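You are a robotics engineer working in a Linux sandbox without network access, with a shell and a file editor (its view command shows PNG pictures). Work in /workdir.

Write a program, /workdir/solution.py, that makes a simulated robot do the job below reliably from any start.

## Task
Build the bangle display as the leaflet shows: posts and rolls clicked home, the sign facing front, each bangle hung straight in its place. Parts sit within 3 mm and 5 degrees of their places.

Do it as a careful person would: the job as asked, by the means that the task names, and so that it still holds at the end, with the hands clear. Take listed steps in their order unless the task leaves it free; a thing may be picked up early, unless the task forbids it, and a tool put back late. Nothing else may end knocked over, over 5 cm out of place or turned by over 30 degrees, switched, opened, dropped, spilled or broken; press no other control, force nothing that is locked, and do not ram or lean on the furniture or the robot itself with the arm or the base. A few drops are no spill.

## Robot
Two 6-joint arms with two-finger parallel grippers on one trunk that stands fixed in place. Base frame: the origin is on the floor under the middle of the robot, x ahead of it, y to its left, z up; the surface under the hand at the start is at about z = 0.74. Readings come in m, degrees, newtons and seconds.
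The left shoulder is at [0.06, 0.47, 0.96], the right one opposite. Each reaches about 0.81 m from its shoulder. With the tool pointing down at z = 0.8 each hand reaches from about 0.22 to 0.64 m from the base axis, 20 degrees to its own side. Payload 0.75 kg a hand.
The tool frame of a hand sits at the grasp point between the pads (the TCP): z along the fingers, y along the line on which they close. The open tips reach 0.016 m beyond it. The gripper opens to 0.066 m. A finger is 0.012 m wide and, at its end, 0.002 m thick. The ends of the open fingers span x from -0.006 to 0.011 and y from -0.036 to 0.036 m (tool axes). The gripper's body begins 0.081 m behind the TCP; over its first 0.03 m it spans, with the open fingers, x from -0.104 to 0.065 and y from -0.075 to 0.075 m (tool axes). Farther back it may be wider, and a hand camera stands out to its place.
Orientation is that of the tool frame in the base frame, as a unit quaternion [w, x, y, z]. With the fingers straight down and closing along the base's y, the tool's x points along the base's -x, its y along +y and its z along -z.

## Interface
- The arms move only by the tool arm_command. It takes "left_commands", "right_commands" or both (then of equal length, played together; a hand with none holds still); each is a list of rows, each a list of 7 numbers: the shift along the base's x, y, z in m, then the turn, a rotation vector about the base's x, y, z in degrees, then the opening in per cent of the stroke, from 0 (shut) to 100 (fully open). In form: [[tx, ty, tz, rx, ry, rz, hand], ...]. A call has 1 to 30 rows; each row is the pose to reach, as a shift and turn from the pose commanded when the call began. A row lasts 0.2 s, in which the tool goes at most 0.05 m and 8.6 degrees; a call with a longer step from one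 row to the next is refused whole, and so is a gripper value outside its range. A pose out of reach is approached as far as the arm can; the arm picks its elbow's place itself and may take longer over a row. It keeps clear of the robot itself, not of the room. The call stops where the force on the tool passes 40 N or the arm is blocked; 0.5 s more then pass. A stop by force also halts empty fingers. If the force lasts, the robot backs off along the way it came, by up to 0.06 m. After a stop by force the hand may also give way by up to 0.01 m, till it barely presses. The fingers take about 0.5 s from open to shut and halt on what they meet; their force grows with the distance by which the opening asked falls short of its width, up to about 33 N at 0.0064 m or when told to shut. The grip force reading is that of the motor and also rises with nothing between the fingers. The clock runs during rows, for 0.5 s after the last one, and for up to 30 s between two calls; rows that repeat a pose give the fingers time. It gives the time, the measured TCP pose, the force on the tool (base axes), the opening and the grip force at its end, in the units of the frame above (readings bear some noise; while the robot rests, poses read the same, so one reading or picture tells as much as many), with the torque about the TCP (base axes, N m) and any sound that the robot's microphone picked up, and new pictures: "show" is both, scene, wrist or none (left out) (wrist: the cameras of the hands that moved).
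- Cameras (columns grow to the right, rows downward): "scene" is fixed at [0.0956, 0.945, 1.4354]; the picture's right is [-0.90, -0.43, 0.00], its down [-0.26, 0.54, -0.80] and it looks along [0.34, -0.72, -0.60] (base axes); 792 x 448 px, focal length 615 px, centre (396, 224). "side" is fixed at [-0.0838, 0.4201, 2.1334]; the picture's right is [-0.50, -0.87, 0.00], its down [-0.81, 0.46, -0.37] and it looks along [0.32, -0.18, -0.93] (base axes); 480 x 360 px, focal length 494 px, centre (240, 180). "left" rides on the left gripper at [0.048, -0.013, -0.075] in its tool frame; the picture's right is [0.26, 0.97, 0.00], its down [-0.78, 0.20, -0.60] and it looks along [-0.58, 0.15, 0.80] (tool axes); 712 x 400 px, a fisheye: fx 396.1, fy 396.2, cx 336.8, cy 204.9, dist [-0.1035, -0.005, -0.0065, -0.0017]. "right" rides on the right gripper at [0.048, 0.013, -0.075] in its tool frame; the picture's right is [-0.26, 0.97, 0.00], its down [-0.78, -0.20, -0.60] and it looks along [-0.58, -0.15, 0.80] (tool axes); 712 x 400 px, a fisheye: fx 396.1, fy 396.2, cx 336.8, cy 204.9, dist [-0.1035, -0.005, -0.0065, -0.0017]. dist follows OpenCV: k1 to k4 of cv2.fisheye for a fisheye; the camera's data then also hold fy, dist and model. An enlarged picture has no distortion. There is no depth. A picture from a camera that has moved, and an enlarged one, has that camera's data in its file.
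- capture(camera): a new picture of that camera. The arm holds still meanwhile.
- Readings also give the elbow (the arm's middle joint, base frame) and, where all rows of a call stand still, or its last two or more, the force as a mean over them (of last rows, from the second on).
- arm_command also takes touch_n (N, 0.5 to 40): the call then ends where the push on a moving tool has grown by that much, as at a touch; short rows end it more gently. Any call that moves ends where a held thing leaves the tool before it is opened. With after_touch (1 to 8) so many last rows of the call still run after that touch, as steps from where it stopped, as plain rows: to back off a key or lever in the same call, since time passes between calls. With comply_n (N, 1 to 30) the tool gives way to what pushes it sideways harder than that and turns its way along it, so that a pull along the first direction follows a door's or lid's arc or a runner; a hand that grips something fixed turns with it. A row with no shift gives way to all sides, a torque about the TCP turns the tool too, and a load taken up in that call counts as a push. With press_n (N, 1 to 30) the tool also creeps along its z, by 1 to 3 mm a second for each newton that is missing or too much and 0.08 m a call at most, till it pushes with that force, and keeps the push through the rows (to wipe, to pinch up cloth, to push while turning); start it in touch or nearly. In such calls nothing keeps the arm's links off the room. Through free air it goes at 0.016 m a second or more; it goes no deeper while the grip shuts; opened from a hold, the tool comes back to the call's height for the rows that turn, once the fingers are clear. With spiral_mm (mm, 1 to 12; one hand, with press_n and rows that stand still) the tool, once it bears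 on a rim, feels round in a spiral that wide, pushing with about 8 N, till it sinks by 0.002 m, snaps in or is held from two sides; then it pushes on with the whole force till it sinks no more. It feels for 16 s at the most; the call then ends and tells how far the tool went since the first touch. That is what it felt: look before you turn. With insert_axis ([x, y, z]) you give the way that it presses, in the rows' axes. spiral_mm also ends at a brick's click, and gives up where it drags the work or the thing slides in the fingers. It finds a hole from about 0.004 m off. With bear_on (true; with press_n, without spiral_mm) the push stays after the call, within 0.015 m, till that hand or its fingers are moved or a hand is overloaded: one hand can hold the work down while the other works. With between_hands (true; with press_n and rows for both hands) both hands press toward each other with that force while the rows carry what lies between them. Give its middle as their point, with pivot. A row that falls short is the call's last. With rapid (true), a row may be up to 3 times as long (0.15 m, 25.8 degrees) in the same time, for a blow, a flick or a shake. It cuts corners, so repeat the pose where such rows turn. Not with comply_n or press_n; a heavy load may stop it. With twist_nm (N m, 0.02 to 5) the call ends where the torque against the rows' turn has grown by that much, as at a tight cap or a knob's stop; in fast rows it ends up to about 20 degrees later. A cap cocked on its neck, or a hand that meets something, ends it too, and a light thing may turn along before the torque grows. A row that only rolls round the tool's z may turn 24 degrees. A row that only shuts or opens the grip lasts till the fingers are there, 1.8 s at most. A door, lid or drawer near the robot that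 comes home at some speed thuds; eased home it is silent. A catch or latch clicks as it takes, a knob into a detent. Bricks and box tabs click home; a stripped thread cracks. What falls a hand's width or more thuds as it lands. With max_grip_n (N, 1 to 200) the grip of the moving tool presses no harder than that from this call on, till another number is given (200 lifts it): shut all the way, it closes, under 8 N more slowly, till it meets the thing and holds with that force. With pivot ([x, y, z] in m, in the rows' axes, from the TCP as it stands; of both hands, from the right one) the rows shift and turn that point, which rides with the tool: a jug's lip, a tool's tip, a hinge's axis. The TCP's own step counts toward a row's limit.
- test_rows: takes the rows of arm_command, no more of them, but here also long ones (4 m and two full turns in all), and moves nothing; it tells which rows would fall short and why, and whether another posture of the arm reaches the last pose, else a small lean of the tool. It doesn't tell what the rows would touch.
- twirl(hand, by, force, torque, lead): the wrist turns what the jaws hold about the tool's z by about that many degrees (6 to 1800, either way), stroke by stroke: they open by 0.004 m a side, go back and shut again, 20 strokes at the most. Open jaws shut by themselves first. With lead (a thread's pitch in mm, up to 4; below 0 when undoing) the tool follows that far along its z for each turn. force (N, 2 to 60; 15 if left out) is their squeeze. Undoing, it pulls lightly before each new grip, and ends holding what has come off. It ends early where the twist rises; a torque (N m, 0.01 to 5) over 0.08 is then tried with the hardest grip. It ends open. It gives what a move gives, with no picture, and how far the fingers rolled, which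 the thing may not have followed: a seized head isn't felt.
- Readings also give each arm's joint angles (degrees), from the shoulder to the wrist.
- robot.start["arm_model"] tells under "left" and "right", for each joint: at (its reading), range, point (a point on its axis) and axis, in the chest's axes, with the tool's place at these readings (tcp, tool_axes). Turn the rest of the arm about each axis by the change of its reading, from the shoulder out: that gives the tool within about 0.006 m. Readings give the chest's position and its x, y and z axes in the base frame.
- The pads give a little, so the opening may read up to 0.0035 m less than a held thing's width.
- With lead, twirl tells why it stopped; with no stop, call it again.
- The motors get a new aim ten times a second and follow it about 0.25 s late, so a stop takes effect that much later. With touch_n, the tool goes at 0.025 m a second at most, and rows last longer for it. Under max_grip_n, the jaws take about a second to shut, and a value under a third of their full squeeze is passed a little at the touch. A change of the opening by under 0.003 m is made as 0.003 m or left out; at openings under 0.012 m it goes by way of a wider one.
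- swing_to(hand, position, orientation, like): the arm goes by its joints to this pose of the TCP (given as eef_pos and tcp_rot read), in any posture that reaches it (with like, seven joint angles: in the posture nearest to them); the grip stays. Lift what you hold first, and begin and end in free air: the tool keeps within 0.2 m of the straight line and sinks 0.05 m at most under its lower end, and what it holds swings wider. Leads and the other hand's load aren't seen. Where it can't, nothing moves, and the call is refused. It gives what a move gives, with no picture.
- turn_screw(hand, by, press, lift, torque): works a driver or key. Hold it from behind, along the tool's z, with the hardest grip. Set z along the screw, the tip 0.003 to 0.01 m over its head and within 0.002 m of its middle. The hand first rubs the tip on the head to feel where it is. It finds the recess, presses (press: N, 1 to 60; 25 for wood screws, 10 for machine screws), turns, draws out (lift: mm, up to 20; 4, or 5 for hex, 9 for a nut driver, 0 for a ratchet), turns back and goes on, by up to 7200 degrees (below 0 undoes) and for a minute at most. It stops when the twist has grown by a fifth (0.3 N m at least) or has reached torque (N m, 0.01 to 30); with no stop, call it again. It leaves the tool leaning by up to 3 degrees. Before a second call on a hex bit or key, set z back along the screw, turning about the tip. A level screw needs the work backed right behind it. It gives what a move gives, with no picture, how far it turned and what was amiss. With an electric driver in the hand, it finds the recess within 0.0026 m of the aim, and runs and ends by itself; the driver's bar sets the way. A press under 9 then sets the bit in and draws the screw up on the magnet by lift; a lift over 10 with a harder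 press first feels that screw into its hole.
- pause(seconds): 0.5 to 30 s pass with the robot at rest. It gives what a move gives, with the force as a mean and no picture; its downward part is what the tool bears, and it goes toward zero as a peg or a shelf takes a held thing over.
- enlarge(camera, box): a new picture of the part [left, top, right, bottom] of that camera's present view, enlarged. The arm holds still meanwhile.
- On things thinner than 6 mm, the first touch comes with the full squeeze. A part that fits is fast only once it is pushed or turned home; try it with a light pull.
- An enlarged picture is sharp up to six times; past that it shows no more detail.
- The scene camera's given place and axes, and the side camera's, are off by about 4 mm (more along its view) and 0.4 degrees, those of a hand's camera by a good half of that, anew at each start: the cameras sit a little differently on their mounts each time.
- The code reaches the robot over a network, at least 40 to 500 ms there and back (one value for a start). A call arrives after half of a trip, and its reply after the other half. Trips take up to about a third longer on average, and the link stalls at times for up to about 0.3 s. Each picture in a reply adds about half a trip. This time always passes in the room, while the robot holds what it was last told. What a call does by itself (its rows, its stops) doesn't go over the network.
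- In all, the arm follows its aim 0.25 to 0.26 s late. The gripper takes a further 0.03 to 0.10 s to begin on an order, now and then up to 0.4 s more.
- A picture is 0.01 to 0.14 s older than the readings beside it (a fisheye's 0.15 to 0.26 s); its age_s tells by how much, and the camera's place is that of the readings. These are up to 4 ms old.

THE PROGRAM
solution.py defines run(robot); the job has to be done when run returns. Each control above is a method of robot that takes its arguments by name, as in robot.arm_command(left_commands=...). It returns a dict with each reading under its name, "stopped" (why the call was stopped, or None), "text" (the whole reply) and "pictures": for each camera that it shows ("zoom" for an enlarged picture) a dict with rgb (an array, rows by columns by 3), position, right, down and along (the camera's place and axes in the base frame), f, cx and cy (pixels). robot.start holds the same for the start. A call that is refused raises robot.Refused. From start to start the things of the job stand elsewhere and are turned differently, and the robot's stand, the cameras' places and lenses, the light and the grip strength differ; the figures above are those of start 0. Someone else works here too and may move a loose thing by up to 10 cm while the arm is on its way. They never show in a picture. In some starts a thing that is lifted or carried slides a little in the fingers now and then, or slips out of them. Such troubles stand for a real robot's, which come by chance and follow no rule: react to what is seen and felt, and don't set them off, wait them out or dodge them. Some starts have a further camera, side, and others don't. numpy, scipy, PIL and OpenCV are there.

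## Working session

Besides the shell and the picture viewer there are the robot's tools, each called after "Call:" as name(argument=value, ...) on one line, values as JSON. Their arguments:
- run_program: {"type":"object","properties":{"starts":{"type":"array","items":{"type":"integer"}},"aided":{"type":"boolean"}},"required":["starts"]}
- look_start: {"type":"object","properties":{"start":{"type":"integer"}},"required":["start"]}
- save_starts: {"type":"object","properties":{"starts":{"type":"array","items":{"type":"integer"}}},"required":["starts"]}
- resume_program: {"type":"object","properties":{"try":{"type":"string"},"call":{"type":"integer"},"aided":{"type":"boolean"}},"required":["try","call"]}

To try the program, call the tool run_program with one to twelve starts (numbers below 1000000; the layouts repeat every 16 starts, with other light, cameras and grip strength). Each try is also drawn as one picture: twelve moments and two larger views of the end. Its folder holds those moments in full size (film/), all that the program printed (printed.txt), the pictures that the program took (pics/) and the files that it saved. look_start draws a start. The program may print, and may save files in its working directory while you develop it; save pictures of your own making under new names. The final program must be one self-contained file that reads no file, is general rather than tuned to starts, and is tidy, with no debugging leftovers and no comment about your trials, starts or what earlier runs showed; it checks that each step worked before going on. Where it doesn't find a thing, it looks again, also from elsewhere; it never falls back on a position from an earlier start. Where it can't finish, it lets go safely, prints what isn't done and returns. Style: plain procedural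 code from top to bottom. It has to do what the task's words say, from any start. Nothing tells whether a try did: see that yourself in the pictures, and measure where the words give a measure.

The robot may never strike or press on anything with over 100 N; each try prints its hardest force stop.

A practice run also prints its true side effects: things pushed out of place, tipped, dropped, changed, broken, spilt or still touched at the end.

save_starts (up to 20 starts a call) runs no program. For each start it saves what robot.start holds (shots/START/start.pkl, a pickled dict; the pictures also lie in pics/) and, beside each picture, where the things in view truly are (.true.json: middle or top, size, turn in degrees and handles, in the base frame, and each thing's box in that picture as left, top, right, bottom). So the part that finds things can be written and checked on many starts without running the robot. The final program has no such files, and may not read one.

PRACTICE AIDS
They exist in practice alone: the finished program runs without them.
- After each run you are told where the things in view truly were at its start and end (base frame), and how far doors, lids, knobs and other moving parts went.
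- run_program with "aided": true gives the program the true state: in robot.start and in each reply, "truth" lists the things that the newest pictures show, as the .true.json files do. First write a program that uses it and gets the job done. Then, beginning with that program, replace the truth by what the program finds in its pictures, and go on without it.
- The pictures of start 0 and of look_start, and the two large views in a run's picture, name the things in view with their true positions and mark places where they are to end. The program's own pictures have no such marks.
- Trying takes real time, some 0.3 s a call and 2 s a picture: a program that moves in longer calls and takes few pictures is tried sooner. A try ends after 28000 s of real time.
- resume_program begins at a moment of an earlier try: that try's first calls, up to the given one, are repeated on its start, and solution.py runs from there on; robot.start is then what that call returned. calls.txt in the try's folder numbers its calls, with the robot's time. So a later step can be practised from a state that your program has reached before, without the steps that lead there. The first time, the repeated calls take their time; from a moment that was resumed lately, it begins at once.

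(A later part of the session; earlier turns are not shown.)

```bash
cd /workdir && cat src/c_arm.py src/d_vision.py
```

```text
# ---------------------------------------------------------------- the arms

OTHER = {"left": "right", "right": "left"}
SIDE = {"left": 1, "right": -1}
SHOULDER = {hand: np.array([0.06, 0.47 * side, 0.96]) for hand, side in SIDE.items()}
UPPER, CRANK, FORE, REACH = np.hypot(0.05955, 0.3), np.arctan2(0.05955, 0.3), 0.3, 0.1997
LOW = np.array([-168, -95, 5, -168, -98, -168]) * DEG
HIGH = np.array([168, 69, 160, 168, 112, 168]) * DEG
FRICTION = np.array([0.26, 0.73, 0.52, 0.2, 0.2, 0.36]) * DEG
PLAY = np.array([0.07, 0.07, 0.07, 0.3, 0.25, 0.3]) * DEG
RUN_UP = np.array([0.2, 0.3, 0.3, 0.7, 0.6, 0.7]) * DEG
DROOP = np.array([0, 0.185, 0.185, 1.2, 1.0, 0]) * DEG
STIFFNESS = np.array([43, 265, 227, 10.4, 37, 10.4])
OPEN = 0.066

ARM = {}       # for each hand: its posture, command, calibration and load
PLACES = {}    # the pose of each thing that has been found
BUILT = []     # the plinth and the parts that sit in their places
STATE = {}     # the cameras' data, the calibration's doubt, the part at hand, the grasps tried, the count of snaps


def chain(hand, q):
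    """A point on each joint, each joint's axis and the tool's pose, for one posture or many."""
    q = np.moveaxis(q, -1, 0)
    waist = about(2, q[0])
    fore = waist @ about(1, q[1] + q[2])
    rolled = fore @ about(2, q[3])
    R = rolled @ about(1, q[4]) @ about(2, q[5])
    elbow = SHOULDER[hand] + (waist @ about(1, q[1] + CRANK))[..., 2] * UPPER
    shoulder, wrist = SHOULDER[hand] + 0 * elbow, elbow + fore[..., 2] * FORE
    points = np.stack([shoulder, shoulder, elbow, wrist, wrist, wrist], -2)
    lines = np.stack([waist[..., 2], waist[..., 1], waist[..., 1], fore[..., 2], rolled[..., 1], R[..., 2]], -2)
    return points, lines, pose(R, wrist + R[..., 2] * REACH)


def unchain(hand, T):
    """Both postures of the wrist for each tool pose; not a number where it is out of reach."""
    x, y, z = np.moveaxis(T[..., :3, 3] - T[..., :3, 2] * REACH - SHOULDER[hand], -1, 0)
    span, rise, waist = np.sqrt(x * x + y * y + z * z), np.arctan2(np.hypot(x, y), z), np.arctan2(y, x)
    span = np.where((span > 0.1) & (span < UPPER + FORE), span, np.nan)
    upper = rise - np.arccos((UPPER ** 2 + span ** 2 - FORE ** 2) / (2 * UPPER * span))
    fore = rise + np.arccos((FORE ** 2 + span ** 2 - UPPER ** 2) / (2 * FORE * span))
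    M = about(1, -fore) @ about(2, -waist) @ T[..., :3, :3]
    return np.stack([np.stack([waist, upper - CRANK, fore - upper + CRANK,
                               np.arctan2(s * M[..., 1, 2], s * M[..., 0, 2]), s * np.arccos(M[..., 2, 2].clip(-1, 1)),
                               np.arctan2(s * M[..., 2, 1], -s * M[..., 2, 0])], -1) for s in (1, -1)], -2)


def tool(hand, q=None):
    """Where the tool truly is at a posture, by the calibration."""
    arm = ARM[hand]
    return arm["base"] @ chain(hand, (arm["q"] if q is None else q) + arm["offsets"])[2]


def postures(hand, T):
    q = unchain(hand, inverse(ARM[hand]["base"]) @ T) - ARM[hand]["offsets"]
    fine = ((q > LOW) & (q < HIGH)).all(-1) & (q[..., 2] > CRANK + 10 * DEG)
    return np.where(fine[..., None], q, np.nan)


def posture(hand, T, near):
    """The posture for that pose which follows on from the one given."""
    q = postures(hand, T)
    gaps = np.nan_to_num(abs(q - near).max(1), nan=9)
    if gaps.min() > 50 * DEG:
        raise Setback("a pose is out of reach")
    return q[gaps.argmin()]


def levers(hand, q, point):
    """The twist about the point that each joint gives, as columns."""
    points, lines, _ = chain(hand, q)
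    return np.c_[np.cross(lines, point - points), lines].T


def sag(hand, q):
    points, lines, T = chain(hand, q)
    loads = ((0.8, points[1:3].mean(0), 2), (0.6, points[2:4].mean(0), 3), (0.7, points[3] + 0.07 * T[:3, 2], 5))
    return DROOP * sum((np.cross(place - points, -9.81 * mass * Z) * lines).sum(1) * (np.arange(6) < joints)
                       for mass, place, joints in loads)


def holder_of(name):
    return next((hand for hand, arm in ARM.items() if arm["held"] == name), None)


def read_tool(reply, hand):
    w, x, y, z = reply[hand + "_tcp_rot"]
    return pose(Rotation.from_quat([x, y, z, w]).as_matrix(), reply[hand + "_eef_pos"])


def note(reply):
    """Takes over the readings of a reply."""
    for hand, arm in ARM.items():
        s = -SIDE[hand]
        q = np.radians(reply[hand + "_joint angles"])[[0, 1, 3, 4, 5, 6]] * [s, 1, 1, s, 1, s]
        T = read_tool(reply, hand)
        J = levers(hand, q, T[:3, 3]) * np.repeat([1, 0.2], 3)[:, None]
        miss = twist_between(chain(hand, q)[2], T) * np.repeat([1, 0.2], 3)
        arm["q"] = q + np.linalg.solve(J.T @ J + 0.002 * np.eye(6), J.T @ miss)
        arm["width"], arm["force"] = reply[hand + "_width"], np.array(reply[hand + "_contact_force"])
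        if arm["held"]:
            PLACES[arm["held"]] = tool(hand) @ inverse(arm["grasp"])
    sounds = " ".join(row for row in reply["text"].splitlines() if row.startswith("heard"))
    STATE["snaps"] += sounds.count("snap") - sounds.count("pop")


def check(hand, reply):
    """Raises a setback if the move was stopped or the load is gone."""
    note(reply)
    for arm in ARM.values() if reply["stopped"] else []:
        arm["aim"], arm["adrift"] = arm["q"], True
    for arm in ARM.values():
        if arm["held"] and arm["width"] < 0.003:
            arm["held"], name = None, arm["held"]
            PLACES.pop(name, None)
            raise Setback(f"the {name} slipped out")
    if reply["stopped"]:
        raise Setback(f"the {hand} arm was stopped: {reply['stopped']}")


def play(robot, hand, aims, opening=None):
    """Commands these postures, one a row, in as many calls as it takes."""
    arm = ARM[hand]
    arm["opening"] = arm["opening"] if opening is None else float(np.clip(opening, 0, OPEN))
    steps = [arm["aim"]]
    for aim in aims:
        metres, radians = apart(chain(hand, steps[-1])[2], chain(hand, aim)[2])
        steps += list(np.linspace(steps[-1], aim, int(max(metres / 0.044, radians / (7.8 * DEG))) + 2)[1:])
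    while len(steps) > 1:
        start, rows = chain(hand, steps[0])[2], []
        for aim in steps[1:31]:
            twist = twist_between(start, chain(hand, aim)[2])
            rows.append([*map(float, twist[:3]), *map(float, twist[3:] / DEG), 100 * arm["opening"] / OPEN])
            if np.linalg.norm(twist[3:]) > 150 * DEG:
                break
        steps = steps[len(rows):]
        try:
            reply = robot.arm_command(**{hand + "_commands": rows})
        except robot.Refused as refusal:
            raise Setback(f"a move was refused: {refusal}")
        arm["aim"] = steps[0]
        check(hand, reply)


def swing(robot, hand, q):
    """Goes by the joints to a posture, which also fixes the commanded pose anew."""
    aim, s = q - sag(hand, q), -SIDE[hand]
    T = chain(hand, aim)[2]
    like = np.insert(aim * [s, 1, 1, s, 1, s] / DEG, 2, 0)
    try:
        reply = robot.swing_to(hand=hand, position=T[:3, 3].tolist(), like=like.tolist(),
                               orientation=np.roll(Rotation.from_matrix(T[:3, :3]).as_quat(), 1).tolist())
    except robot.Refused as refusal:
        raise Setback(f"a swing was refused: {refusal}")
    ARM[hand].update(aim=aim, adrift=False)
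    check(hand, reply)


def led(hand, path):
    """The commands that keep the arm on a path, leading each joint by its friction and sag."""
    arm, aims = ARM[hand], []
    for before, q in zip(path, path[1:]):
        arm["way"] = np.where(abs(q - before) > 0.004 * DEG, np.sign(q - before), arm["way"])
        lead = FRICTION * arm["way"] - sag(hand, q) + arm["trim"]
        aims += [q + lead] if aims else [before + lead, q + lead]
    return aims + aims[-1:]


def pressing(hand, q, point, force):
    """What to add to a command so that the arm bears on the point with that force."""
    return levers(hand, q, point)[:3].T @ force / STIFFNESS


def line(hand, q, T, step):
    """Postures along the straight way from a posture to a tool pose."""
    start, path = tool(hand, q), [q]
    metres, radians = apart(start, T)
    for share in np.linspace(0, 1, int(max(metres, radians * 0.15) / step) + 2)[1:]:
        path.append(posture(hand, between(start, T, share), path[-1]))
    return path


def glide(robot, hand, T, step=0.008, opening=None):
    path = line(hand, ARM[hand]["q"], T, step)
    play(robot, hand, led(hand, path), opening)
    return path[-1]


def ease(robot, hand, T, way, within, short=0.0, grasp=pose()):
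    """Brings the tool, or the part in that grasp, to a pose along a direction.

    The command is trimmed that far short of the pose, where nothing touches yet. Every joint comes
    from the same side each time, so that its friction holds it back alike.
    """
    arm, stop = ARM[hand], moved(T, -short * way)
    q = posture(hand, stop @ grasp, arm["q"])
    onward = posture(hand, moved(stop @ grasp, 0.005 * way), q) - q
    start = q - np.where(onward < 0, -1, 1) * np.maximum(abs(onward), RUN_UP)
    for count in range(10):
        run_up = line(hand, arm["q"], tool(hand, start), 0.008)
        play(robot, hand, led(hand, run_up + list(np.linspace(start, q, 5))))
        miss, slack = twist_between(tool(hand) @ inverse(grasp), stop), within * (1 + count / 10)
        metres = np.linalg.norm(miss[:3] - 0.3 * way * (miss[:3] @ way))
        if miss[:3] @ way > 0.009 or metres < slack and np.linalg.norm(miss[3:]) < (0.2 + 500 * slack) * DEG:
            break
        arm["trim"] = (arm["trim"] + max(0.7 - 0.07 * count, 0.3) * (q - arm["q"])).clip(-DEG, DEG)
    if metres > within + 0.003:
        raise Setback(f"something holds the {hand} hand back")
    if short:
        path = line(hand, q, T @ grasp, 0.002)
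        play(robot, hand, led(hand, path))
        return path[-1]
    return q


def grip(robot, hand, opening):
    play(robot, hand, [ARM[hand]["aim"]] * 3, opening)



# ---------------------------------------------------------------- fitting shapes to pictures

# Ranges of greenness, warmth and lightness (logarithms), each taken against the table's.
COLOURS = {
    "marble": ((-0.25, -0.065), (-0.22, 0.33), (-0.75, 2)),
    "cream": ((-0.25, -0.055), (-0.08, 0.40), (-0.70, 2)),
    "black": ((-0.28, -0.055), (-0.30, 0.30), (-5, -0.40)),
    "sheen": ((-0.28, -0.045), (-0.30, 0.33), (-5, 0.15)),
    "wood": ((-0.18, 0.10), (0.33, 1.05), (-2, 2)),
    "pale": ((-0.22, 0.10), (0.18, 1.05), (-2, 2)),
    "stone": ((-0.25, -0.028), (-0.22, 0.40), (-1.0, 2)),
    "purple": ((-2, -0.30), (-0.60, -0.03), (-3, 2)),
    "pink": ((-2, -0.30), (0.0, 1.20), (-3, 2)),
    "orange": ((-0.45, 0.55), (0.90, 5), (-3, 2)),
    "green": ((0.17, 3), (-0.10, 1.70), (-3, 2)),
    "blue": ((-0.20, 0.35), (-3, -0.26), (-3, 2)),
    "table": ((-0.05, 0.10), (-0.28, 0.28), (-3, 2)),
}
PATTERNED = ("purple", "pink", "orange", "green", "blue")
# Wider ranges for the edges of things, where glare and the table's cast show.
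AT_EDGES = {"black": "sheen", "wood": "pale", "marble": "stone", "cream": "stone"}


def prepare(picture, table_colour=None):
    """Adds the colour layers; returns the table's colour, against which they are taken."""
    rgb = picture["rgb"].astype(np.float32)
    r, g, b = np.moveaxis(np.log(cv2.GaussianBlur(rgb, (0, 0), 0.6) + 6), 2, 0)
    tone = np.dstack([g - (r + b) / 2, r - b, (r + g + b) / 3])
    table = (tone[..., 0] > 0.09) & (tone[..., 0] < 0.35) & (abs(tone[..., 1]) < 0.45) & (tone[..., 2] > 4)
    if table.mean() > 0.04 or table_colour is None:
        table_colour = np.median(tone[table], axis=0) if table.any() else np.array([0.13, 0, 5])
    picture["tone"] = tone - table_colour.astype(np.float32)
    picture["lab"] = cv2.cvtColor(rgb / 255, cv2.COLOR_RGB2Lab)
    picture["layers"] = {}
    return table_colour


def layer(picture, colour, far=0.4):
    """How much each pixel looks like that colour (0 to 1); letters and odd strands seen that far off are filled in."""
    gap = int(0.003 * picture["f"] / far) if colour in PATTERNED else 0
    if (colour, gap) not in picture["layers"]:
        like = 1
        for k, ((low, high), soft) in enumerate(zip(COLOURS[colour], (0.025, 0.08, 0.2))):
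            value = picture["tone"][..., k]
            like = like * ramp(value, low - soft, low + soft) * ramp(-value, -high - soft, -high + soft)
        if gap:
            disc = cv2.getStructuringElement(cv2.MORPH_ELLIPSE, (2 * gap + 1,) * 2)
            like = cv2.morphologyEx(like, cv2.MORPH_CLOSE, disc)
        picture["layers"][colour, gap] = like.astype(np.float32)
    return picture["layers"][colour, gap]


def project(picture, points):
    x, y, z = np.moveaxis(carry(inverse(picture["T"]), points), -1, 0)
    if "dist" in picture:
        off = np.maximum(np.hypot(x, y), 1e-9)
        angle = np.arctan2(off, z)
        bent = np.minimum(angle, 1.2) ** 2
        scale = angle * np.polyval(np.r_[picture["dist"][::-1], 1], bent) / off
    else:
        scale = 1 / np.maximum(z, 1e-3)
    return np.stack([picture["cx"] - 0.5 + picture["f"] * scale * x,
                     picture["cy"] - 0.5 + picture.get("fy", picture["f"]) * scale * y], -1)


def sample(image, pixels, outside=0):
    pixels = pixels.astype(np.float32).reshape((-1, pixels.shape[-2], 2) if pixels.ndim > 2 else (-1, 1, 2))
    return cv2.remap(image, pixels[..., 0], pixels[..., 1], cv2.INTER_LINEAR, borderValue=outside)


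def screened(shape, eye, points, margin):
    """Which of the points lie behind the shape, grown by the margin, as seen from the eye (or each from its own)."""
    if shape["kind"] == "hole":
        return np.zeros(len(points), bool)
    rays = points - eye
    if shape["kind"] == "ring":
        ahead = shape["middle"][:, None] - eye
        along = (ahead * rays).sum(2) / (rays ** 2).sum(1)
        miss = np.linalg.norm(along[..., None] * rays - ahead, axis=2)
        return ((miss < TUBE + margin) & (along > 0) & (along < 1 - 2 * TUBE / np.linalg.norm(rays, axis=1))).any(0)
    normals, offsets = shape["planes"][:, :3], shape["planes"][:, 3]
    slope = rays @ normals.T
    meet = (margin - eye @ normals.T - offsets) / np.where(abs(slope) < 1e-12, 1e-12, slope)
    return np.where(slope < 0, meet, 0).max(1).clip(0) < np.where(slope >= 0, meet, 1).min(1).clip(max=1)


def in_sight(eye, points, things, margin):
    seen, eye = np.ones(len(points), bool), np.broadcast_to(eye, points.shape)
    for shapes, T in things:
        eyes, local = carry(inverse(T), eye), carry(inverse(T), points)
        for shape in shapes:
            if shape["kind"] != "hole":
                rays, ahead = local - eyes, shape["centre"] - eyes
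                along = ((ahead * rays).sum(1) / (rays ** 2).sum(1)).clip(0, 1)
                miss = np.linalg.norm(along[:, None] * rays - ahead, axis=1)
                near = seen & (miss < np.linalg.norm(shape["half"]) + 0.01)
                if near.any():
                    seen[near] = ~screened(shape, eyes[near], local[near], margin)
    return seen


def unhidden(picture, things, grow):
    """1 for the pixels that none of the things covers."""
    covered = np.zeros(picture["rgb"].shape[:2], np.uint8)
    for shapes, T in things:
        for shape in shapes:
            if shape["kind"] == "ring":
                thick = 2 * TUBE * picture["f"] / np.linalg.norm(T[:3, 3] - picture["T"][:3, 3])
                pixels = project(picture, carry(T, shape["middle"])).clip(-3000, 3000).astype(np.int32)
                cv2.polylines(covered, [pixels], True, 1, int(thick) + 1)
            elif shape["kind"] == "solid":
                points = carry(T, np.linspace(shape["a"], shape["b"], 8).reshape(-1, 3))
                points = points[unit(points - picture["T"][:3, 3]) @ picture["T"][:3, 2] > 0.2]
                if len(points):
                    cv2.fillConvexPoly(covered, cv2.convexHull(project(picture, points).astype(np.int32)), 1)
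    return 1 - cv2.dilate(covered, np.ones((2 * int(grow * picture["f"]) + 1,) * 2)).astype(np.float32)


def outline(shape, eye, step):
    """Points on the shape's visible edges, the way each runs, the way out, and which are folds."""
    if shape["kind"] == "ring":
        middle = shape["middle"]
        way = unit(np.roll(middle, -1, 0) - np.roll(middle, 1, 0))
        out = unit(np.cross(way, middle - eye))
        keep = np.tile(abs((way * unit(middle - eye)).sum(1)) < 0.97, 2)
        points, out = np.r_[middle + TUBE * out, middle - TUBE * out], np.r_[out, -out]
        keep &= ~screened(shape, eye, 2 * (points + 0.005 * out) - eye, 0)
        return points[keep], np.r_[way, way][keep], out[keep], np.zeros(keep.sum(), bool)
    if shape["kind"] == "hole":
        keep = np.full(4, (eye[2] - shape["a"][0, 2]) * shape["facing"] > 0.15 * np.linalg.norm(eye - shape["a"][0]))
        out, fold = np.cross(Z, shape["b"] - shape["a"]), ~keep
        step = step / 2
    else:
        one, other = (shape[k][:, :3] @ eye + shape[k][:, 3] > 0 for k in ("one", "other"))
        fold = one & other & ((shape["one"][:, :3] * shape["other"][:, :3]).sum(1) < 0.3)
        keep, out = fold | (one ^ other), shape["one"][:, :3] + shape["other"][:, :3]
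    a, b = shape["a"][keep], shape["b"][keep]
    marks = np.r_[0, np.cumsum(np.linalg.norm(b - a, axis=1))]
    at = np.arange(step / 2, marks[-1], step)
    k = np.searchsorted(marks, at) - 1
    way = unit(b - a)[k]
    return a[k] + way * (at - marks[k])[:, None], way, out[keep][k], fold[keep][k]


def edge_profiles(picture, group, others, reach):
    """For points on the group's edges: how much the picture looks like that edge, across it.

    group and others are lists of (shapes, pose); the others only screen the group.
    """
    eye = picture["T"][:3, 3]
    across = np.arange(-reach - 3, reach + 3.01, 0.5)
    found = []
    for shapes, T in group:
        far = round(np.linalg.norm(eye - T[:3, 3]) * 25 + 0.5) / 25
        step = max(far * 3.5 / picture["f"], 0.0012)
        for shape in shapes:
            points, way, out, fold = outline(shape, carry(inverse(T), eye), step)
            points, way, out = carry(T, points), way @ T[:3, :3].T, out @ T[:3, :3].T
            if not len(points):
                continue
            keep = sample(picture["free"], project(picture, points)).ravel() > 0.99
            keep[keep] = in_sight(eye, points[keep], group, -0.0002) & in_sight(eye, points[keep], others, 0.0015)
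            if not keep.any():
                continue
            points, way, out, fold = points[keep], way[keep], out[keep], fold[keep]
            pixel = project(picture, points)
            along = unit(project(picture, points + 1e-4 * way) - pixel)
            normal = along[:, ::-1] * [1, -1]
            normal *= np.sign(((project(picture, points + 1e-4 * out) - pixel) * normal).sum(1))[:, None]
            coarse = max(1, 0.0005 * picture["f"] / far) if shape["kind"] == "ring" else 1
            scan = pixel[:, None] + coarse * across[:, None] * normal[:, None]
            colour = shape.get("colour", "table")
            own = layer(picture, AT_EDGES.get(colour, colour), far)
            image = 50 * cv2.GaussianBlur(own, (0, 0), 0.7 * coarse) if shape["kind"] == "ring" else picture["lab"]
            shade = np.atleast_3d(sum(sample(image, scan + k * coarse * along[:, None]) for k in (-1.3, 0, 1.3)) / 3)
            change = (shade[:, 8:-4] + shade[:, 7:-5] - shade[:, 5:-7] - shade[:, 4:-8]) / 2
            strength = np.linalg.norm(change * [1, 1.3, 1.3][:change.shape[2]], axis=2)
            if shape["kind"] == "hole":
                trust = (change[..., 0] < 0) * 1.0
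            else:
                like = sample(own, scan)
                inside = np.maximum(like[:, :-12], like[:, 2:-10])
                beyond = np.minimum(like[:, 12:], like[:, 10:-2])
                trust = np.where(fold[:, None], 0.5 * np.minimum(inside, beyond),
                                 (0.1 + 0.9 * inside) * (1 - 0.6 * beyond))
            trust = trust * (sample(picture["free"], scan)[:, 6:-6] > 0.5)
            found.append((points, pixel, normal / coarse, strength, trust * strength / (strength + 5), fold))
    return [np.concatenate(column) for column in zip(*found)]


def edge_slopes(picture, points, pixel, normal, pivot):
    """How far each edge point goes across its edge, in pixels, for each part of a twist."""
    pull = np.stack([((project(picture, points + 1e-5 * e) - pixel) * normal).sum(1) / 1e-5 for e in np.eye(3)], 1)
    return np.hstack([pull, np.cross(points - pivot, pull)])


def best_twist(scores, slopes, middle, doubt, reach):
    """The twist that lays most points on edges, by a random search that narrows down."""
    rows, width = np.arange(len(scores))[:, None], scores.shape[1]
    root, weigh = np.linalg.cholesky(doubt), np.linalg.inv(doubt)
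    tries = middle + RANDOM.normal(size=(1200, 6)) @ root.T * 1.2
    tries[0] = 0
    for blur in (reach / 4, reach / 6, reach / 9, reach / 14, reach / 20):
        wide = cv2.dilate(scores.astype(np.float32), np.ones((1, 2 * int(blur) + 1)))
        wide = np.pad(cv2.GaussianBlur(wide, (8 * int(blur + 1) + 1, 1), 1 + blur), ((0, 0), (1, 1)))
        place = (2 * slopes @ tries.T + width / 2 + 1).astype(int).clip(0, width + 1)
        merit = wide[rows, place].mean(0) - 0.002 * (((tries - middle) @ weigh) * (tries - middle)).sum(1)
        best = tries[np.argsort(-merit)[:30]]
        scatter = np.linalg.inv(weigh * 3 + slopes.T @ slopes / len(slopes) / (0.5 * blur + 0.3) ** 2)
        tries = np.r_[best, np.repeat(best, 20, 0) + RANDOM.normal(size=(600, 6)) @ np.linalg.cholesky(scatter).T]
    return best[0]


def fit(pictures, group, others, doubt, pivot):
    """Moves the group as a whole onto its edges in the pictures.

    doubt is the covariance of its twist about the pivot. Returns the motion, the share of the
    outline that was found, and the doubt that is left.
    """
    motion, reach, left, share = pose(), max(40, round(0.065 * pictures[0]["f"])), doubt, 0.0
    weigh = np.linalg.inv(doubt)
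    for stage in range(5):
        shifted = [(shapes, motion @ T) for shapes, T in group]
        centre = carry(motion, pivot)
        parts = []
        for picture in pictures:
            found = edge_profiles(picture, shifted, others + picture["screens"], reach)
            if found:
                parts.append([edge_slopes(picture, *found[:3], centre), *found[3:]])
        if sum(len(part[0]) for part in parts) < 10:
            return pose(), 0.0, doubt
        slopes, strength, scores, fold = (np.concatenate(column) for column in zip(*parts))
        back = -twist_between(pose(), motion, pivot)
        if stage < 2:
            unsure = doubt if stage == 0 else doubt / 6
            width = float(np.clip(2.5 * np.sqrt(((slopes @ unsure) * slopes).sum(1).mean()), 5, reach))
            few = slice(None, None, len(slopes) // 350 + 1)
            twist = best_twist(scores[few], slopes[few], back if stage == 0 else back / 3, unsure, width)
            reach = round(reach / 3) if stage == 0 else 4
        else:
            across = np.arange(-reach, reach + 0.01, 0.5)[1:-1]
            peak = (strength[:, 1:-1] >= strength[:, :-2]) & (strength[:, 1:-1] > strength[:, 2:])
            rows = np.arange(len(slopes))
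            k = (peak * scores[:, 1:-1] * np.exp(-0.5 * (across / 2) ** 2)).argmax(1)
            a, b, c = (strength[rows, k + i] for i in range(3))
            gap = across[k] + 0.25 * np.clip((a - c) / np.minimum(a - 2 * b + c, -1e-6), -1, 1)
            trust = scores[rows, k + 1] * peak[rows, k]
            twist = np.zeros(6)
            for _ in range(5):
                miss = gap - slopes @ twist
                weight = trust / (1 + (miss / 1.2) ** 2) ** 2
                known = slopes.T @ (slopes * weight[:, None]) * 0.5
                left = np.linalg.inv(known + weigh)
                twist = left @ (slopes.T @ (weight * gap) * 0.5 + weigh @ back)
            share = np.average((abs(miss) < 1.5) & (trust > 0.2), weights=np.where(fold, 0.3, 1))
        motion = twisted(motion, twist, centre)
    return motion, share, left
```

```bash
cd /workdir && cat src/e_plan.py
```

```text
# ---------------------------------------------------------------- ways through the room

TRAVEL = np.array([0.6, 0.6, 0.45, 0.2, 0.25, 0.15])    # metres moved for each radian of each joint
PARK = {hand: np.array([-12 * side, -22, 108, 0, 75, 0]) * DEG for hand, side in SIDE.items()}


def hand_things(T, opening):
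    return [(BODY, T)] + [(FINGERS[side], T @ shift(0, side * opening / 2, 0)) for side in (-1, 1)]


def arm_things(hand, q=None):
    arm = ARM[hand]
    points, lines, _ = chain(hand, arm["q"] if q is None else q)
    links = [(LINK, pose(axes(lines[1], points[k + 1] - points[k]), points[k])) for k in (1, 2)]
    return hand_things(tool(hand, q), arm["width"]) + links


def placed(name):
    return SHAPES[name], PLACES[name]


def room(*left_out):
    """All that stands about, but for the arms and the things named."""
    things = [(STAND, pose())] + [placed(name) for name in PLACES if name not in left_out]
    return things + ([(CLUTTER, pose(p=PLACES["plinth"][:3, 3]))] if "plinth" in PLACES else [])


def hand_beads(T, opening):
    """Middles and radii of the beads that fill a hand at each pose, opened that wide."""
    beads = np.r_[FINGER_BEADS, BODY_BEADS]
    sides = np.r_[np.sign(FINGER_BEADS[:, 1]), np.zeros(len(BODY_BEADS))]
    return carry(T, beads[:, :3] + np.reshape(opening, (-1, 1, 1)) / 2 * sides[:, None] * Y), beads[:, 3]


def arm_clearance(hand, q, opening, things, load=None):
    """How far the arm, with a load (name, grasp), stays off the things and off the table at each posture."""
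    T = tool(hand, q)
    centres, radii = hand_beads(T, opening)
    if load:
        beads = BEADS[load[0]]
        centres = np.concatenate([centres, carry(T @ inverse(load[1]), beads[:, :3])], 1)
        radii = np.r_[radii, beads[:, 3]]
    points = chain(hand, q)[0]
    fore = points[:, 2:3] + np.linspace(0, 0.85, 6)[:, None] * (points[:, 3:4] - points[:, 2:3])
    return (np.minimum(clearance(centres, radii, things), clearance(fore, np.full(6, 0.045), things)),
            (centres[..., 2] - radii).min(1) - TABLE)


def strain(q):
    """How unfit each posture is for fine work: near a joint's end, stretched out or with a straight wrist."""
    room_left = np.minimum(q - LOW, HIGH - q) / DEG
    cost = ((np.interp(room_left, (0, 6, 14), (8, 1, 0))).sum(-1) + np.interp(q[..., 2] / DEG, (28, 42, 58), (12, 1, 0))
            + np.interp(abs(q[..., 4]) / DEG, (8, 28), (4, 0)) + np.interp(abs(q[..., 3]) / DEG, (60, 170), (0, 1.5))
            + 0.3 * abs(q[..., 5]) / np.pi)
    return np.nan_to_num(cost, nan=np.inf)


def lane_postures(hand, lanes):
    """For each lane of tool poses: the strain of its better posture, and the postures along it."""
    cost, q = np.full(len(lanes), np.inf), np.zeros(lanes.shape[:2] + (6,))
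    near = np.flatnonzero(np.isfinite(postures(hand, lanes[:, 0])[..., 0]).any(1))
    both = postures(hand, lanes[near])
    costs = np.where(np.ptp(both, axis=1).max(-1) < 45 * DEG, strain(both).max(1), np.inf)
    cost[near], q[near] = costs.min(1), both[np.arange(len(near)), :, costs.argmin(1)]
    return cost, q


def travel(a, b):
    return np.linalg.norm((b - a) * TRAVEL, axis=-1)


def between_postures(a, b, step):
    return np.linspace(a, b, int(travel(a, b) / step) + 2)


def thread_way(ends, free):
    """Postures that lead from one end to the other by free moves, found by growing a random tree from each end."""
    trees = [[[end]] for end in ends]
    for count in range(1500):
        grown, other = trees[count % 2], trees[1 - count % 2]
        wish = ends[0] + RANDOM.uniform(-0.1, 1.1) * (ends[1] - ends[0]) + RANDOM.normal((0, -0.35, 0, 0, 0, 0), 0.45)
        branch = min(grown, key=lambda path: travel(path[-1], wish))
        wish = wish.clip(LOW, HIGH)
        tip = branch[-1] + (wish - branch[-1]) * min(1, RANDOM.uniform(0.03, 0.25) / travel(branch[-1], wish))
        if not free(branch[-1], tip):
            continue
        grown.append(branch + [tip])
        facing = min(other, key=lambda path: travel(path[-1], tip))
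        if free(tip, facing[-1]):
            path = (grown[-1] + facing[::-1])[::1 - 2 * (count % 2)]
            short = path[:1]
            while len(path) > 1:
                k = next((k for k in range(len(path) - 1, 1, -1) if free(path[0], path[k])), 1)
                path = path[k:]
                short.append(path[0])
            return short
    raise Setback("an arm finds no free way")


def kept_low(hand, corners, free):
    """The way bent so that a load stays low and over the table."""
    def cost(a, b):
        x, _, z = np.moveaxis(tool(hand, np.linspace(*np.broadcast_arrays(a, b), 5))[..., :3, 3], -1, 0)
        return travel(a, b) * (1 + 15 * (z - 0.86).clip(0) + 20 * (0.28 - x).clip(0)).mean(0)

    path = [q for a, b in zip(corners, corners[1:]) for q in between_postures(a, b, 0.2)[:-1]] + corners[-1:]
    for k in list(range(1, len(path) - 1)) * 14:
        before, after = path[k - 1], path[k + 1]
        tries = path[k] + RANDOM.normal(size=(100, 6)) * RANDOM.uniform(0.01, 0.12, (100, 1)) / TRAVEL ** 0.7
        tries = tries[(tries > LOW).all(1) & (tries < HIGH).all(1) & (tries[:, 2] > CRANK + 20 * DEG)]
        gains = cost(before, path[k]) + cost(path[k], after) - cost(before, tries) - cost(tries, after)
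        best = [tries[i] for i in np.argsort(-gains)[:4] if gains[i] > 0.01]
        path[k] = next((q for q in best if free(before, q) and free(q, after)), path[k])
    return path


def way_to(hand, goal):
    """Postures, joined by straight moves of the joints, that lead to the goal without touching anything."""
    arm = ARM[hand]
    things = room(arm["held"]) + arm_things(OTHER[hand])
    load = (arm["held"], arm["grasp"]) if arm["held"] else None

    def margins(q):
        return np.stack(arm_clearance(hand, q, arm["width"], things, load), -1)

    ends = np.array([arm["q"], goal])
    tight = margins(ends)

    def free(a, b):
        q = between_postures(a, b, 0.012)
        needed = (tight - 0.002 + [0.12, 0.2] * travel(q[:, None], ends)[..., None]).min(1)
        return (margins(q) >= needed.clip(max=(0.022, 0.044))).all()

    corners = list(ends) if free(*ends) else thread_way(ends, free)
    return kept_low(hand, corners, free) if load else corners


def go(robot, hand, goal, opening=None):
    """Takes the arm to a posture through free air; the fingers change only once it is there."""
    arm = ARM[hand]
    arm["trim"] = np.zeros(6)
    for _ in range(3):
        corners = way_to(hand, goal)
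        path = corners[:1]
        for a, b in zip(corners, corners[1:]):
            steps = between_postures(a, b, 0.02 if arm["held"] else 0.03)
            path += [(steps[0] + steps[1]) / 2, *steps[1:-1], (steps[-2] + steps[-1]) / 2, b]
        play(robot, hand, led(hand, path))
        if arm["adrift"] or abs(arm["q"] - goal).max() > 6 * DEG:
            swing(robot, hand, goal)
        if abs(arm["q"] - goal).max() < 10 * DEG:
            if opening is not None and abs(opening - arm["opening"]) > 0.003:
                grip(robot, hand, opening)
            return
    raise Setback(f"the {hand} arm does not get there")


def park(robot, hand):
    if abs(ARM[hand]["q"] - PARK[hand]).max() > 8 * DEG or ARM[hand]["opening"] < OPEN:
        go(robot, hand, PARK[hand], OPEN)


# ---------------------------------------------------------------- grasps

STANDOFF, LIFT, PASSING = 0.045, 0.04, 5.0


def kind_of(name):
    return name.split()[-1]


def bites(name):
    """Where fingers may close on a part (mm): middle, closing line, way in, width, how far the tips go past, cost."""
    around = about(1, np.arange(24) * 15 * DEG)
    if kind_of(name) == "bangle":
        return [((-34, 0, 0), R @ X, R @ Y, 9.6, past, cost + (0.8 if 0.1 < abs(R[0, 0]) < 0.99 else 0))
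                for R in about(2, np.array([-60, -30, -15, 0, 15, 30, 60, 90]) * DEG)
                for past, cost in ((4, 0.3), (8, 0))]
    if kind_of(name) == "roll":
        return [((0, y, 25), R @ X, R @ Z, 26, past, cost + y / 14)
                for R in around for y in (0, 12, 26, 42, 58) for past, cost in ((8, 0), (4, 1.5))]
    if kind_of(name) == "post":
        a, b, length = SHAPES[name][0]["half"] * 2 / MM
        return [((0, 0, z), across, way, width, depth / 2 - 1 + more, cost + abs(z - 0.6 * length) / 40 - more / 20)
                for across, way, width, depth, cost in ((Y, X, b, a, 0.3), (X, Y, a, b, 0.5))
                for z in np.linspace(22, length - 12, 7) for more in (0, 6)]
    return ([((0, y, 30), X, -Z, 12, 7, abs(y) / 20) for y in (-20, 0, 20)] + [((0, 0, 10), X, Z, 12, 7, 2)]
            + [((0, 28 * s, 28), X, -s * Y, 12, 7, 2) for s in (-1, 1)]
            + [((0, y, 20), Z, s * X, 40, 5, 2) for s in (-1, 1) for y in (-24, 0, 24)])


def grasps_of(name):
    """Tool poses in the part's frame, with the width that each closes on and its cost."""
    found = []
    for middle, across, way, width, past, cost in bites(name):
        for lean in np.array([-56, -42, -28, -14, 0, 14, 28, 42, 56]) * DEG:
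            pad = np.array([4, 0, 15.5 - (past - 6 * abs(np.sin(lean))) / np.cos(lean)])
            for R in (axes(s * across, turn(across * lean) @ way) for s in (1, -1)):
                found.append((pose(R, (middle - R @ pad) * MM), width * MM, cost + 1.6 * lean ** 2))
    grasps, widths, costs = map(np.array, zip(*found))
    fine = clearance(*hand_beads(grasps, widths + 0.008), [(SHAPES[name], pose())]) > 0.0022
    return grasps[fine], widths[fine], costs[fine]


def likenesses(name):
    """The turns that leave a part as it was."""
    halves = pose(about(2, np.array([0] if name == "sign" else [0, np.pi])))
    if kind_of(name) != "bangle":
        return halves
    return (halves[:, None] @ pose(about(1, np.arange(24) * 15 * DEG))).reshape(-1, 4, 4)


def seat(name):
    """A part's place: on what carries it, and square to the plinth."""
    carrier, place = STEPS[name]
    drop = (0.025 - HANG) * Z * (kind_of(name) == "bangle")
    return pose(PLACES["plinth"][:3, :3], carry(PLACES[carrier], place + drop) - drop)


def leaning(side, x, y, z, back, over):
    """The sign against its seat: its lowest corner shifted by so many mm, the rest leant back and over it."""
    corner = np.array([0.006, 0.04 * side, 0])
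    return twisted(pose(), np.r_[np.array([x, y * side, z]) * MM, -side * over * DEG, back * DEG, 0], corner)


def lead_in(name):
    """Poses against a part's seat, through which it is brought there."""
    if kind_of(name) == "bangle":
        return [shift(0, y * np.sign(STEPS[name][1][1]), 0.011) for y in (0.058, 0.028, 0)] + [pose()]
    if name == "sign":
        return [shift(0, 0, 0.05)] + [leaning(side, -2.5, -4, z, 6, 7) for side in (-1, 1) for z in (28, 12)] + [pose()]
    return [shift(0, 0, z) for z in (0.05, 0.033, 0.017, 0)]


def way_out(name):
    """Offsets along which a part is taken from where it is: off the roll that it is threaded on, else straight up."""
    for rail in ("black roll", "cream roll"):
        if kind_of(name) == "bangle" and rail in BUILT:
            x, y, z = carry(inverse(PLACES[rail]), PLACES[name][:3, 3]) - 0.025 * Z
            if np.hypot(x, z) < RING - ROLL and abs(y) < 0.09:
                way = [(-x, np.sign(y) * far, -0.004 - z) for far in np.linspace(0, 0.108 - abs(y), 3)]
                return list(way @ PLACES[rail][:3, :3].T)
    return [LIFT * Z]


def backed(T, by):
    return T @ shift(0, 0, -by)


def rate(hand, name, T, grasps, widths, placing):
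    """The cost of taking a part at T, or of placing it there, with each grasp; its best likeness and postures."""
    turns = likenesses(name)
    at = (T @ turns[:, None] @ grasps).reshape(-1, 4, 4)
    widths = np.tile(widths, len(turns))
    if placing:
        lane = [(T @ step @ inverse(T) @ at, widths) for step in lead_in(name)]
        lane += [(backed(at, by), widths + 0.014) for by in (0, 0.02, STANDOFF)]
    else:
        lane = [(backed(at, STANDOFF), 0 * widths + OPEN)] + [(moved(at, offset), widths) for offset in way_out(name)]
        lane += [(backed(at, by), np.minimum(widths + 0.022, OPEN)) for by in (0.02, 0)]
    cost, q = lane_postures(hand, np.stack([poses for poses, _ in lane], 1))
    tightest, things = np.full(len(at), 0.03), room(name)
    for k in range(len(lane))[::-1]:
        live = np.flatnonzero(np.isfinite(cost))
        gap, height = arm_clearance(hand, q[live, k], lane[k][1][live], things)
        tightest[live] = np.minimum(tightest[live], gap)
        cost[live[(gap < 0.002) | (height < -0.0005)]] = np.inf
    cost = (cost + 4 * ramp(-tightest, -0.010, -0.002)).reshape(len(turns), -1)
    best = cost.argmin(0)
    return cost.min(0), turns[best], q.reshape(len(turns), len(grasps), -1, 6)[best, np.arange(len(grasps))]


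def second_grasps(name, first, width, grasps, widths, costs, count):
    """The cheapest grasps (cost, tool pose, width) that the other hand can add to the first one."""
    turns = likenesses(name)[::2 if kind_of(name) == "bangle" else 1]
    order = np.argsort(costs)[:count]
    order = order[np.isfinite(costs[order])]
    seconds = (turns[:, None] @ grasps[order]).reshape(-1, 4, 4)
    widths, costs = np.tile(widths[order], len(turns)), np.tile(costs[order], len(turns))
    gaps = np.full(len(seconds), 0.03)
    for ours, theirs, opening in ((0, 0, widths + 0.022), (0, STANDOFF, OPEN + 0 * widths), (0.025, 0, widths)):
        live = np.flatnonzero((gaps > 0.005) & (seconds[:, :3, 2] @ first[:3, 2] < 0.35))
        gaps[np.setdiff1d(np.arange(len(gaps)), live)] = 0
        gaps[live] = np.minimum(gaps[live], clearance(*hand_beads(backed(seconds[live], theirs), opening[live]),
                                                      hand_things(backed(first, ours), width + 0.016)))
    costs = np.where(gaps > 0.005, costs + 3 * ramp(-gaps, -0.016, -0.005), np.inf)
    return [(costs[k], seconds[k], widths[k]) for k in np.argsort(costs) if np.isfinite(costs[k])]


def meeting(name, giver, first, second):
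    """Cost and postures (giver's, taker's at its standoff) to pass a part, over the table before the plinth."""
    taker = OTHER[giver]
    x = np.clip(PLACES["plinth"][0, 3] - 0.14, 0.33, 0.44)
    turns, spots = random_turns(2500), RANDOM.uniform((x - 0.03, -0.1, 0.84), (x + 0.03, 0.1, 1.05), (2500, 3))
    parts = pose(turns, spots - turns @ first[:3, 3])
    cost, ours = lane_postures(giver, np.stack([parts @ first, parts @ backed(first, STANDOFF)], 1))
    more, theirs = lane_postures(taker, np.stack([parts @ backed(second, STANDOFF), parts @ second], 1))
    looking_up = ramp(turns[:, 2] @ second[:3, :3] @ (-0.33, 0, 0.94), -0.5, 0.2)
    cost += more + 8 * (spots[:, 2] - 0.9) + 1.5 * looking_up
    for k in np.argsort(cost)[:60]:
        if np.isfinite(cost[k]):
            links = arm_things(giver, ours[k, 0])[-2:]
            gaps = (arm_clearance(giver, ours[k], OPEN, room(name), (name, first))
                    + arm_clearance(taker, theirs[k], OPEN, room(name) + links))
            if np.min(gaps) > 0.022:
                return cost[k], ours[k, 0], theirs[k, 0]
    return np.inf, None, None


def placing_costs(name):
    grasps, widths, costs = grasps_of(name)
    return grasps, widths, costs, {hand: costs + rate(hand, name, seat(name), grasps, widths, True)[0] for hand in SIDE}


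def choose_pick(name):
    """The hand, grasp, width and standoff posture for taking a part, with an eye to how it will go on; or nothing."""
    grasps, widths, costs, onward = placing_costs(name)
    choices = []
    for hand in SIDE:
        taking, turns, q = rate(hand, name, PLACES[name], grasps, widths, False)
        for tried in STATE.get((hand, name), []):
            taking += 2.5 * ramp(-abs(np.nan_to_num(q[:, 0]) - tried).max(1), -40 * DEG, -15 * DEG)
        total = taking + np.minimum(onward[hand], costs + 4 * PASSING)
        for k in np.argsort(taking + 0.4 * costs)[:60]:
            least = taking[k] + 0.4 * costs[k] + PASSING
            if least + onward[OTHER[hand]].min() < total.min():
                seconds = second_grasps(name, grasps[k], widths[k], grasps, widths, onward[OTHER[hand]], 60)
                total[k] = min([total[k]] + [least + cost for cost, _, _ in seconds[:1]])
        k = total.argmin()
        choices.append((total[k], hand, turns[k] @ grasps[k], widths[k], q[k, 0]))
    cost, *choice = min(choices, key=score)
    return choice if np.isfinite(cost) else None


def choose_pass(name, giver):
    """The other hand's grasp and width, and both postures, for passing a part on; nothing where that does not help."""
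    grasps, widths, _, onward = placing_costs(name)
    first, width, choices = ARM[giver]["grasp"], ARM[giver]["width"], []
    for cost, second, second_width in second_grasps(name, first, width, grasps, widths, onward[OTHER[giver]], 400)[:40]:
        if choices and cost > min(choices, key=score)[0] - 0.5:
            break
        more, ours, theirs = meeting(name, giver, first, second)
        choices.append((cost + more, second, second_width, ours, theirs))
    cost, *choice = min(choices, key=score, default=(np.inf,))
    return choice if cost < 4 * PASSING else None


def choose_rest(name, hand):
    """The part's pose and the posture above it for laying it down where it is well taken anew."""
    arm, count = ARM[hand], 4000
    flat_turns = np.concatenate([rest @ likenesses(name) for rest, _ in rests(name)])[:, :3, :3]
    turns = np.r_[about(2, RANDOM.uniform(0, 2 * np.pi, count)) @ RANDOM.choice(flat_turns, count), random_turns(count)]
    parts = pose(turns, RANDOM.uniform((0.3, -0.36, 0), (0.56, 0.36, 0), (2 * count, 3)) - turns @ middle_of(name))
    beads, (fingers, radii) = carry(parts, BEADS[name][:, :3]), hand_beads(parts @ arm["grasp"], arm["width"] + 0.016)
    lowest = (beads[..., 2] - BEADS[name][:, 3]).min(1)
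    rise = TABLE + 0.002 - np.minimum(lowest, (fingers[..., 2] - radii).min(1))
    parts = moved(parts, rise[:, None] * Z)
    T = parts @ arm["grasp"]
    cost, q = lane_postures(hand, np.stack([moved(T, LIFT * Z), T, backed(T, STANDOFF)], 1))
    cost += 600 * (np.r_[lowest[:count], beads[count:, :, 2].max(1) + 0.01] + rise - TABLE)
    grasps, widths, costs, onward = placing_costs(name)
    choices = []
    for k in np.argsort(cost + RANDOM.uniform(0, 4, len(cost)))[:min(600, np.isfinite(cost).sum())]:
        if arm_clearance(hand, q[k], OPEN, room(name), (name, arm["grasp"]))[0].min() > 0.024:
            anew = [rate(each, name, parts[k], grasps, widths, False)[0] + np.minimum(onward[each], costs + 2 * PASSING)
                    for each in SIDE]
            choices.append((cost[k] + min(np.min(anew), 4 * PASSING), parts[k], q[k, 0]))
            if min(choices, key=score)[0] < 5 + len(choices) / 8:
                break
    if not choices:
        raise Setback(f"no room to lay the {name} down")
    return min(choices, key=score)[1:]


def choose_touch(name, spots, costs, stroke):
    """How the shut fingertips bear on one of the spots and then go along a stroke, rising up on the way.

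    Returns the cost, the hand, the tips' pose at both ends, the tool's pose against the tips and the posture above.
    """
    choices, count = [(np.inf,)], 6000
    for hand in SIDE:
        k, lean = RANDOM.integers(len(spots), size=count), RANDOM.uniform(-68, 68, count) * DEG
        x, y, _ = (spots[k] - SHOULDER[hand]).T
        heading = np.arctan2(y, x) + np.pi * (RANDOM.integers(2, size=count) + RANDOM.uniform(-0.8, 0.8, count) ** 3)
        start = pose(about(2, heading) @ about(1, np.pi + lean), spots[k])
        end = pose(about(2, heading) @ about(1, np.pi + lean * (1 - 3 * np.linalg.norm(stroke))), spots[k] + stroke)
        grasps = pose(p=np.c_[np.where(lean < 0, -0.0076, 0), 0 * lean, 0 * lean - 0.0152])
        beyond = moved(start, 0.004 * (unit(spots[k] - SHOULDER[hand]) - Z))
        lane = [beyond, backed(moved(start, 0.008 * Z), STANDOFF), end, moved(end, 0.035 * Z)]
        cost, q = lane_postures(hand, np.stack([T @ grasps for T in lane], 1))
        cost += costs[k] + 2 * lean ** 2
        for best in np.argsort(cost)[:min(200, np.isfinite(cost).sum())]:
            gap, height = arm_clearance(hand, q[best], np.array([0, OPEN, 0, OPEN]), room(name))
            if gap.min() > 0.006 and height.min() > 0.001:
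                choices.append((cost[best], hand, start[best], end[best], grasps[best], q[best, 1]))
                break
    return min(choices, key=score)


def choose_drag(name):
    """The stroke, and the touch on its top, that slide a part over the table to where it can be taken."""
    grasps, widths, costs = grasps_of(name)
    beads, radii = carry(PLACES[name], BEADS[name][:, :3]), BEADS[name][:, 3]
    tops = beads + radii[:, None] * Z
    tops, choices = tops[tops[:, 2] > tops[:, 2].max() - 0.003], [(np.inf,)]
    for way in about(2, (np.arange(12) + RANDOM.uniform()) * 30 * DEG) @ X:
        T = moved(PLACES[name], 0.07 * way)
        if clearance(beads + np.linspace(0.02, 0.08, 5)[:, None, None] * way, radii, room(name)).min() > 0.002:
            after = min(min(np.min(costs + rate(hand, name, T, grasps, widths, False)[0]), 20)
                        + 100 * abs(np.linalg.norm(T[:3, 3] - SHOULDER[hand]) - 0.55) for hand in SIDE)
            aside = abs((tops - beads.mean(0)) @ np.cross(Z, way))
            choices.append(choose_touch(name, tops - 0.003 * way, after + 40 * aside, 0.07 * way))
    return min(choices, key=score)
```

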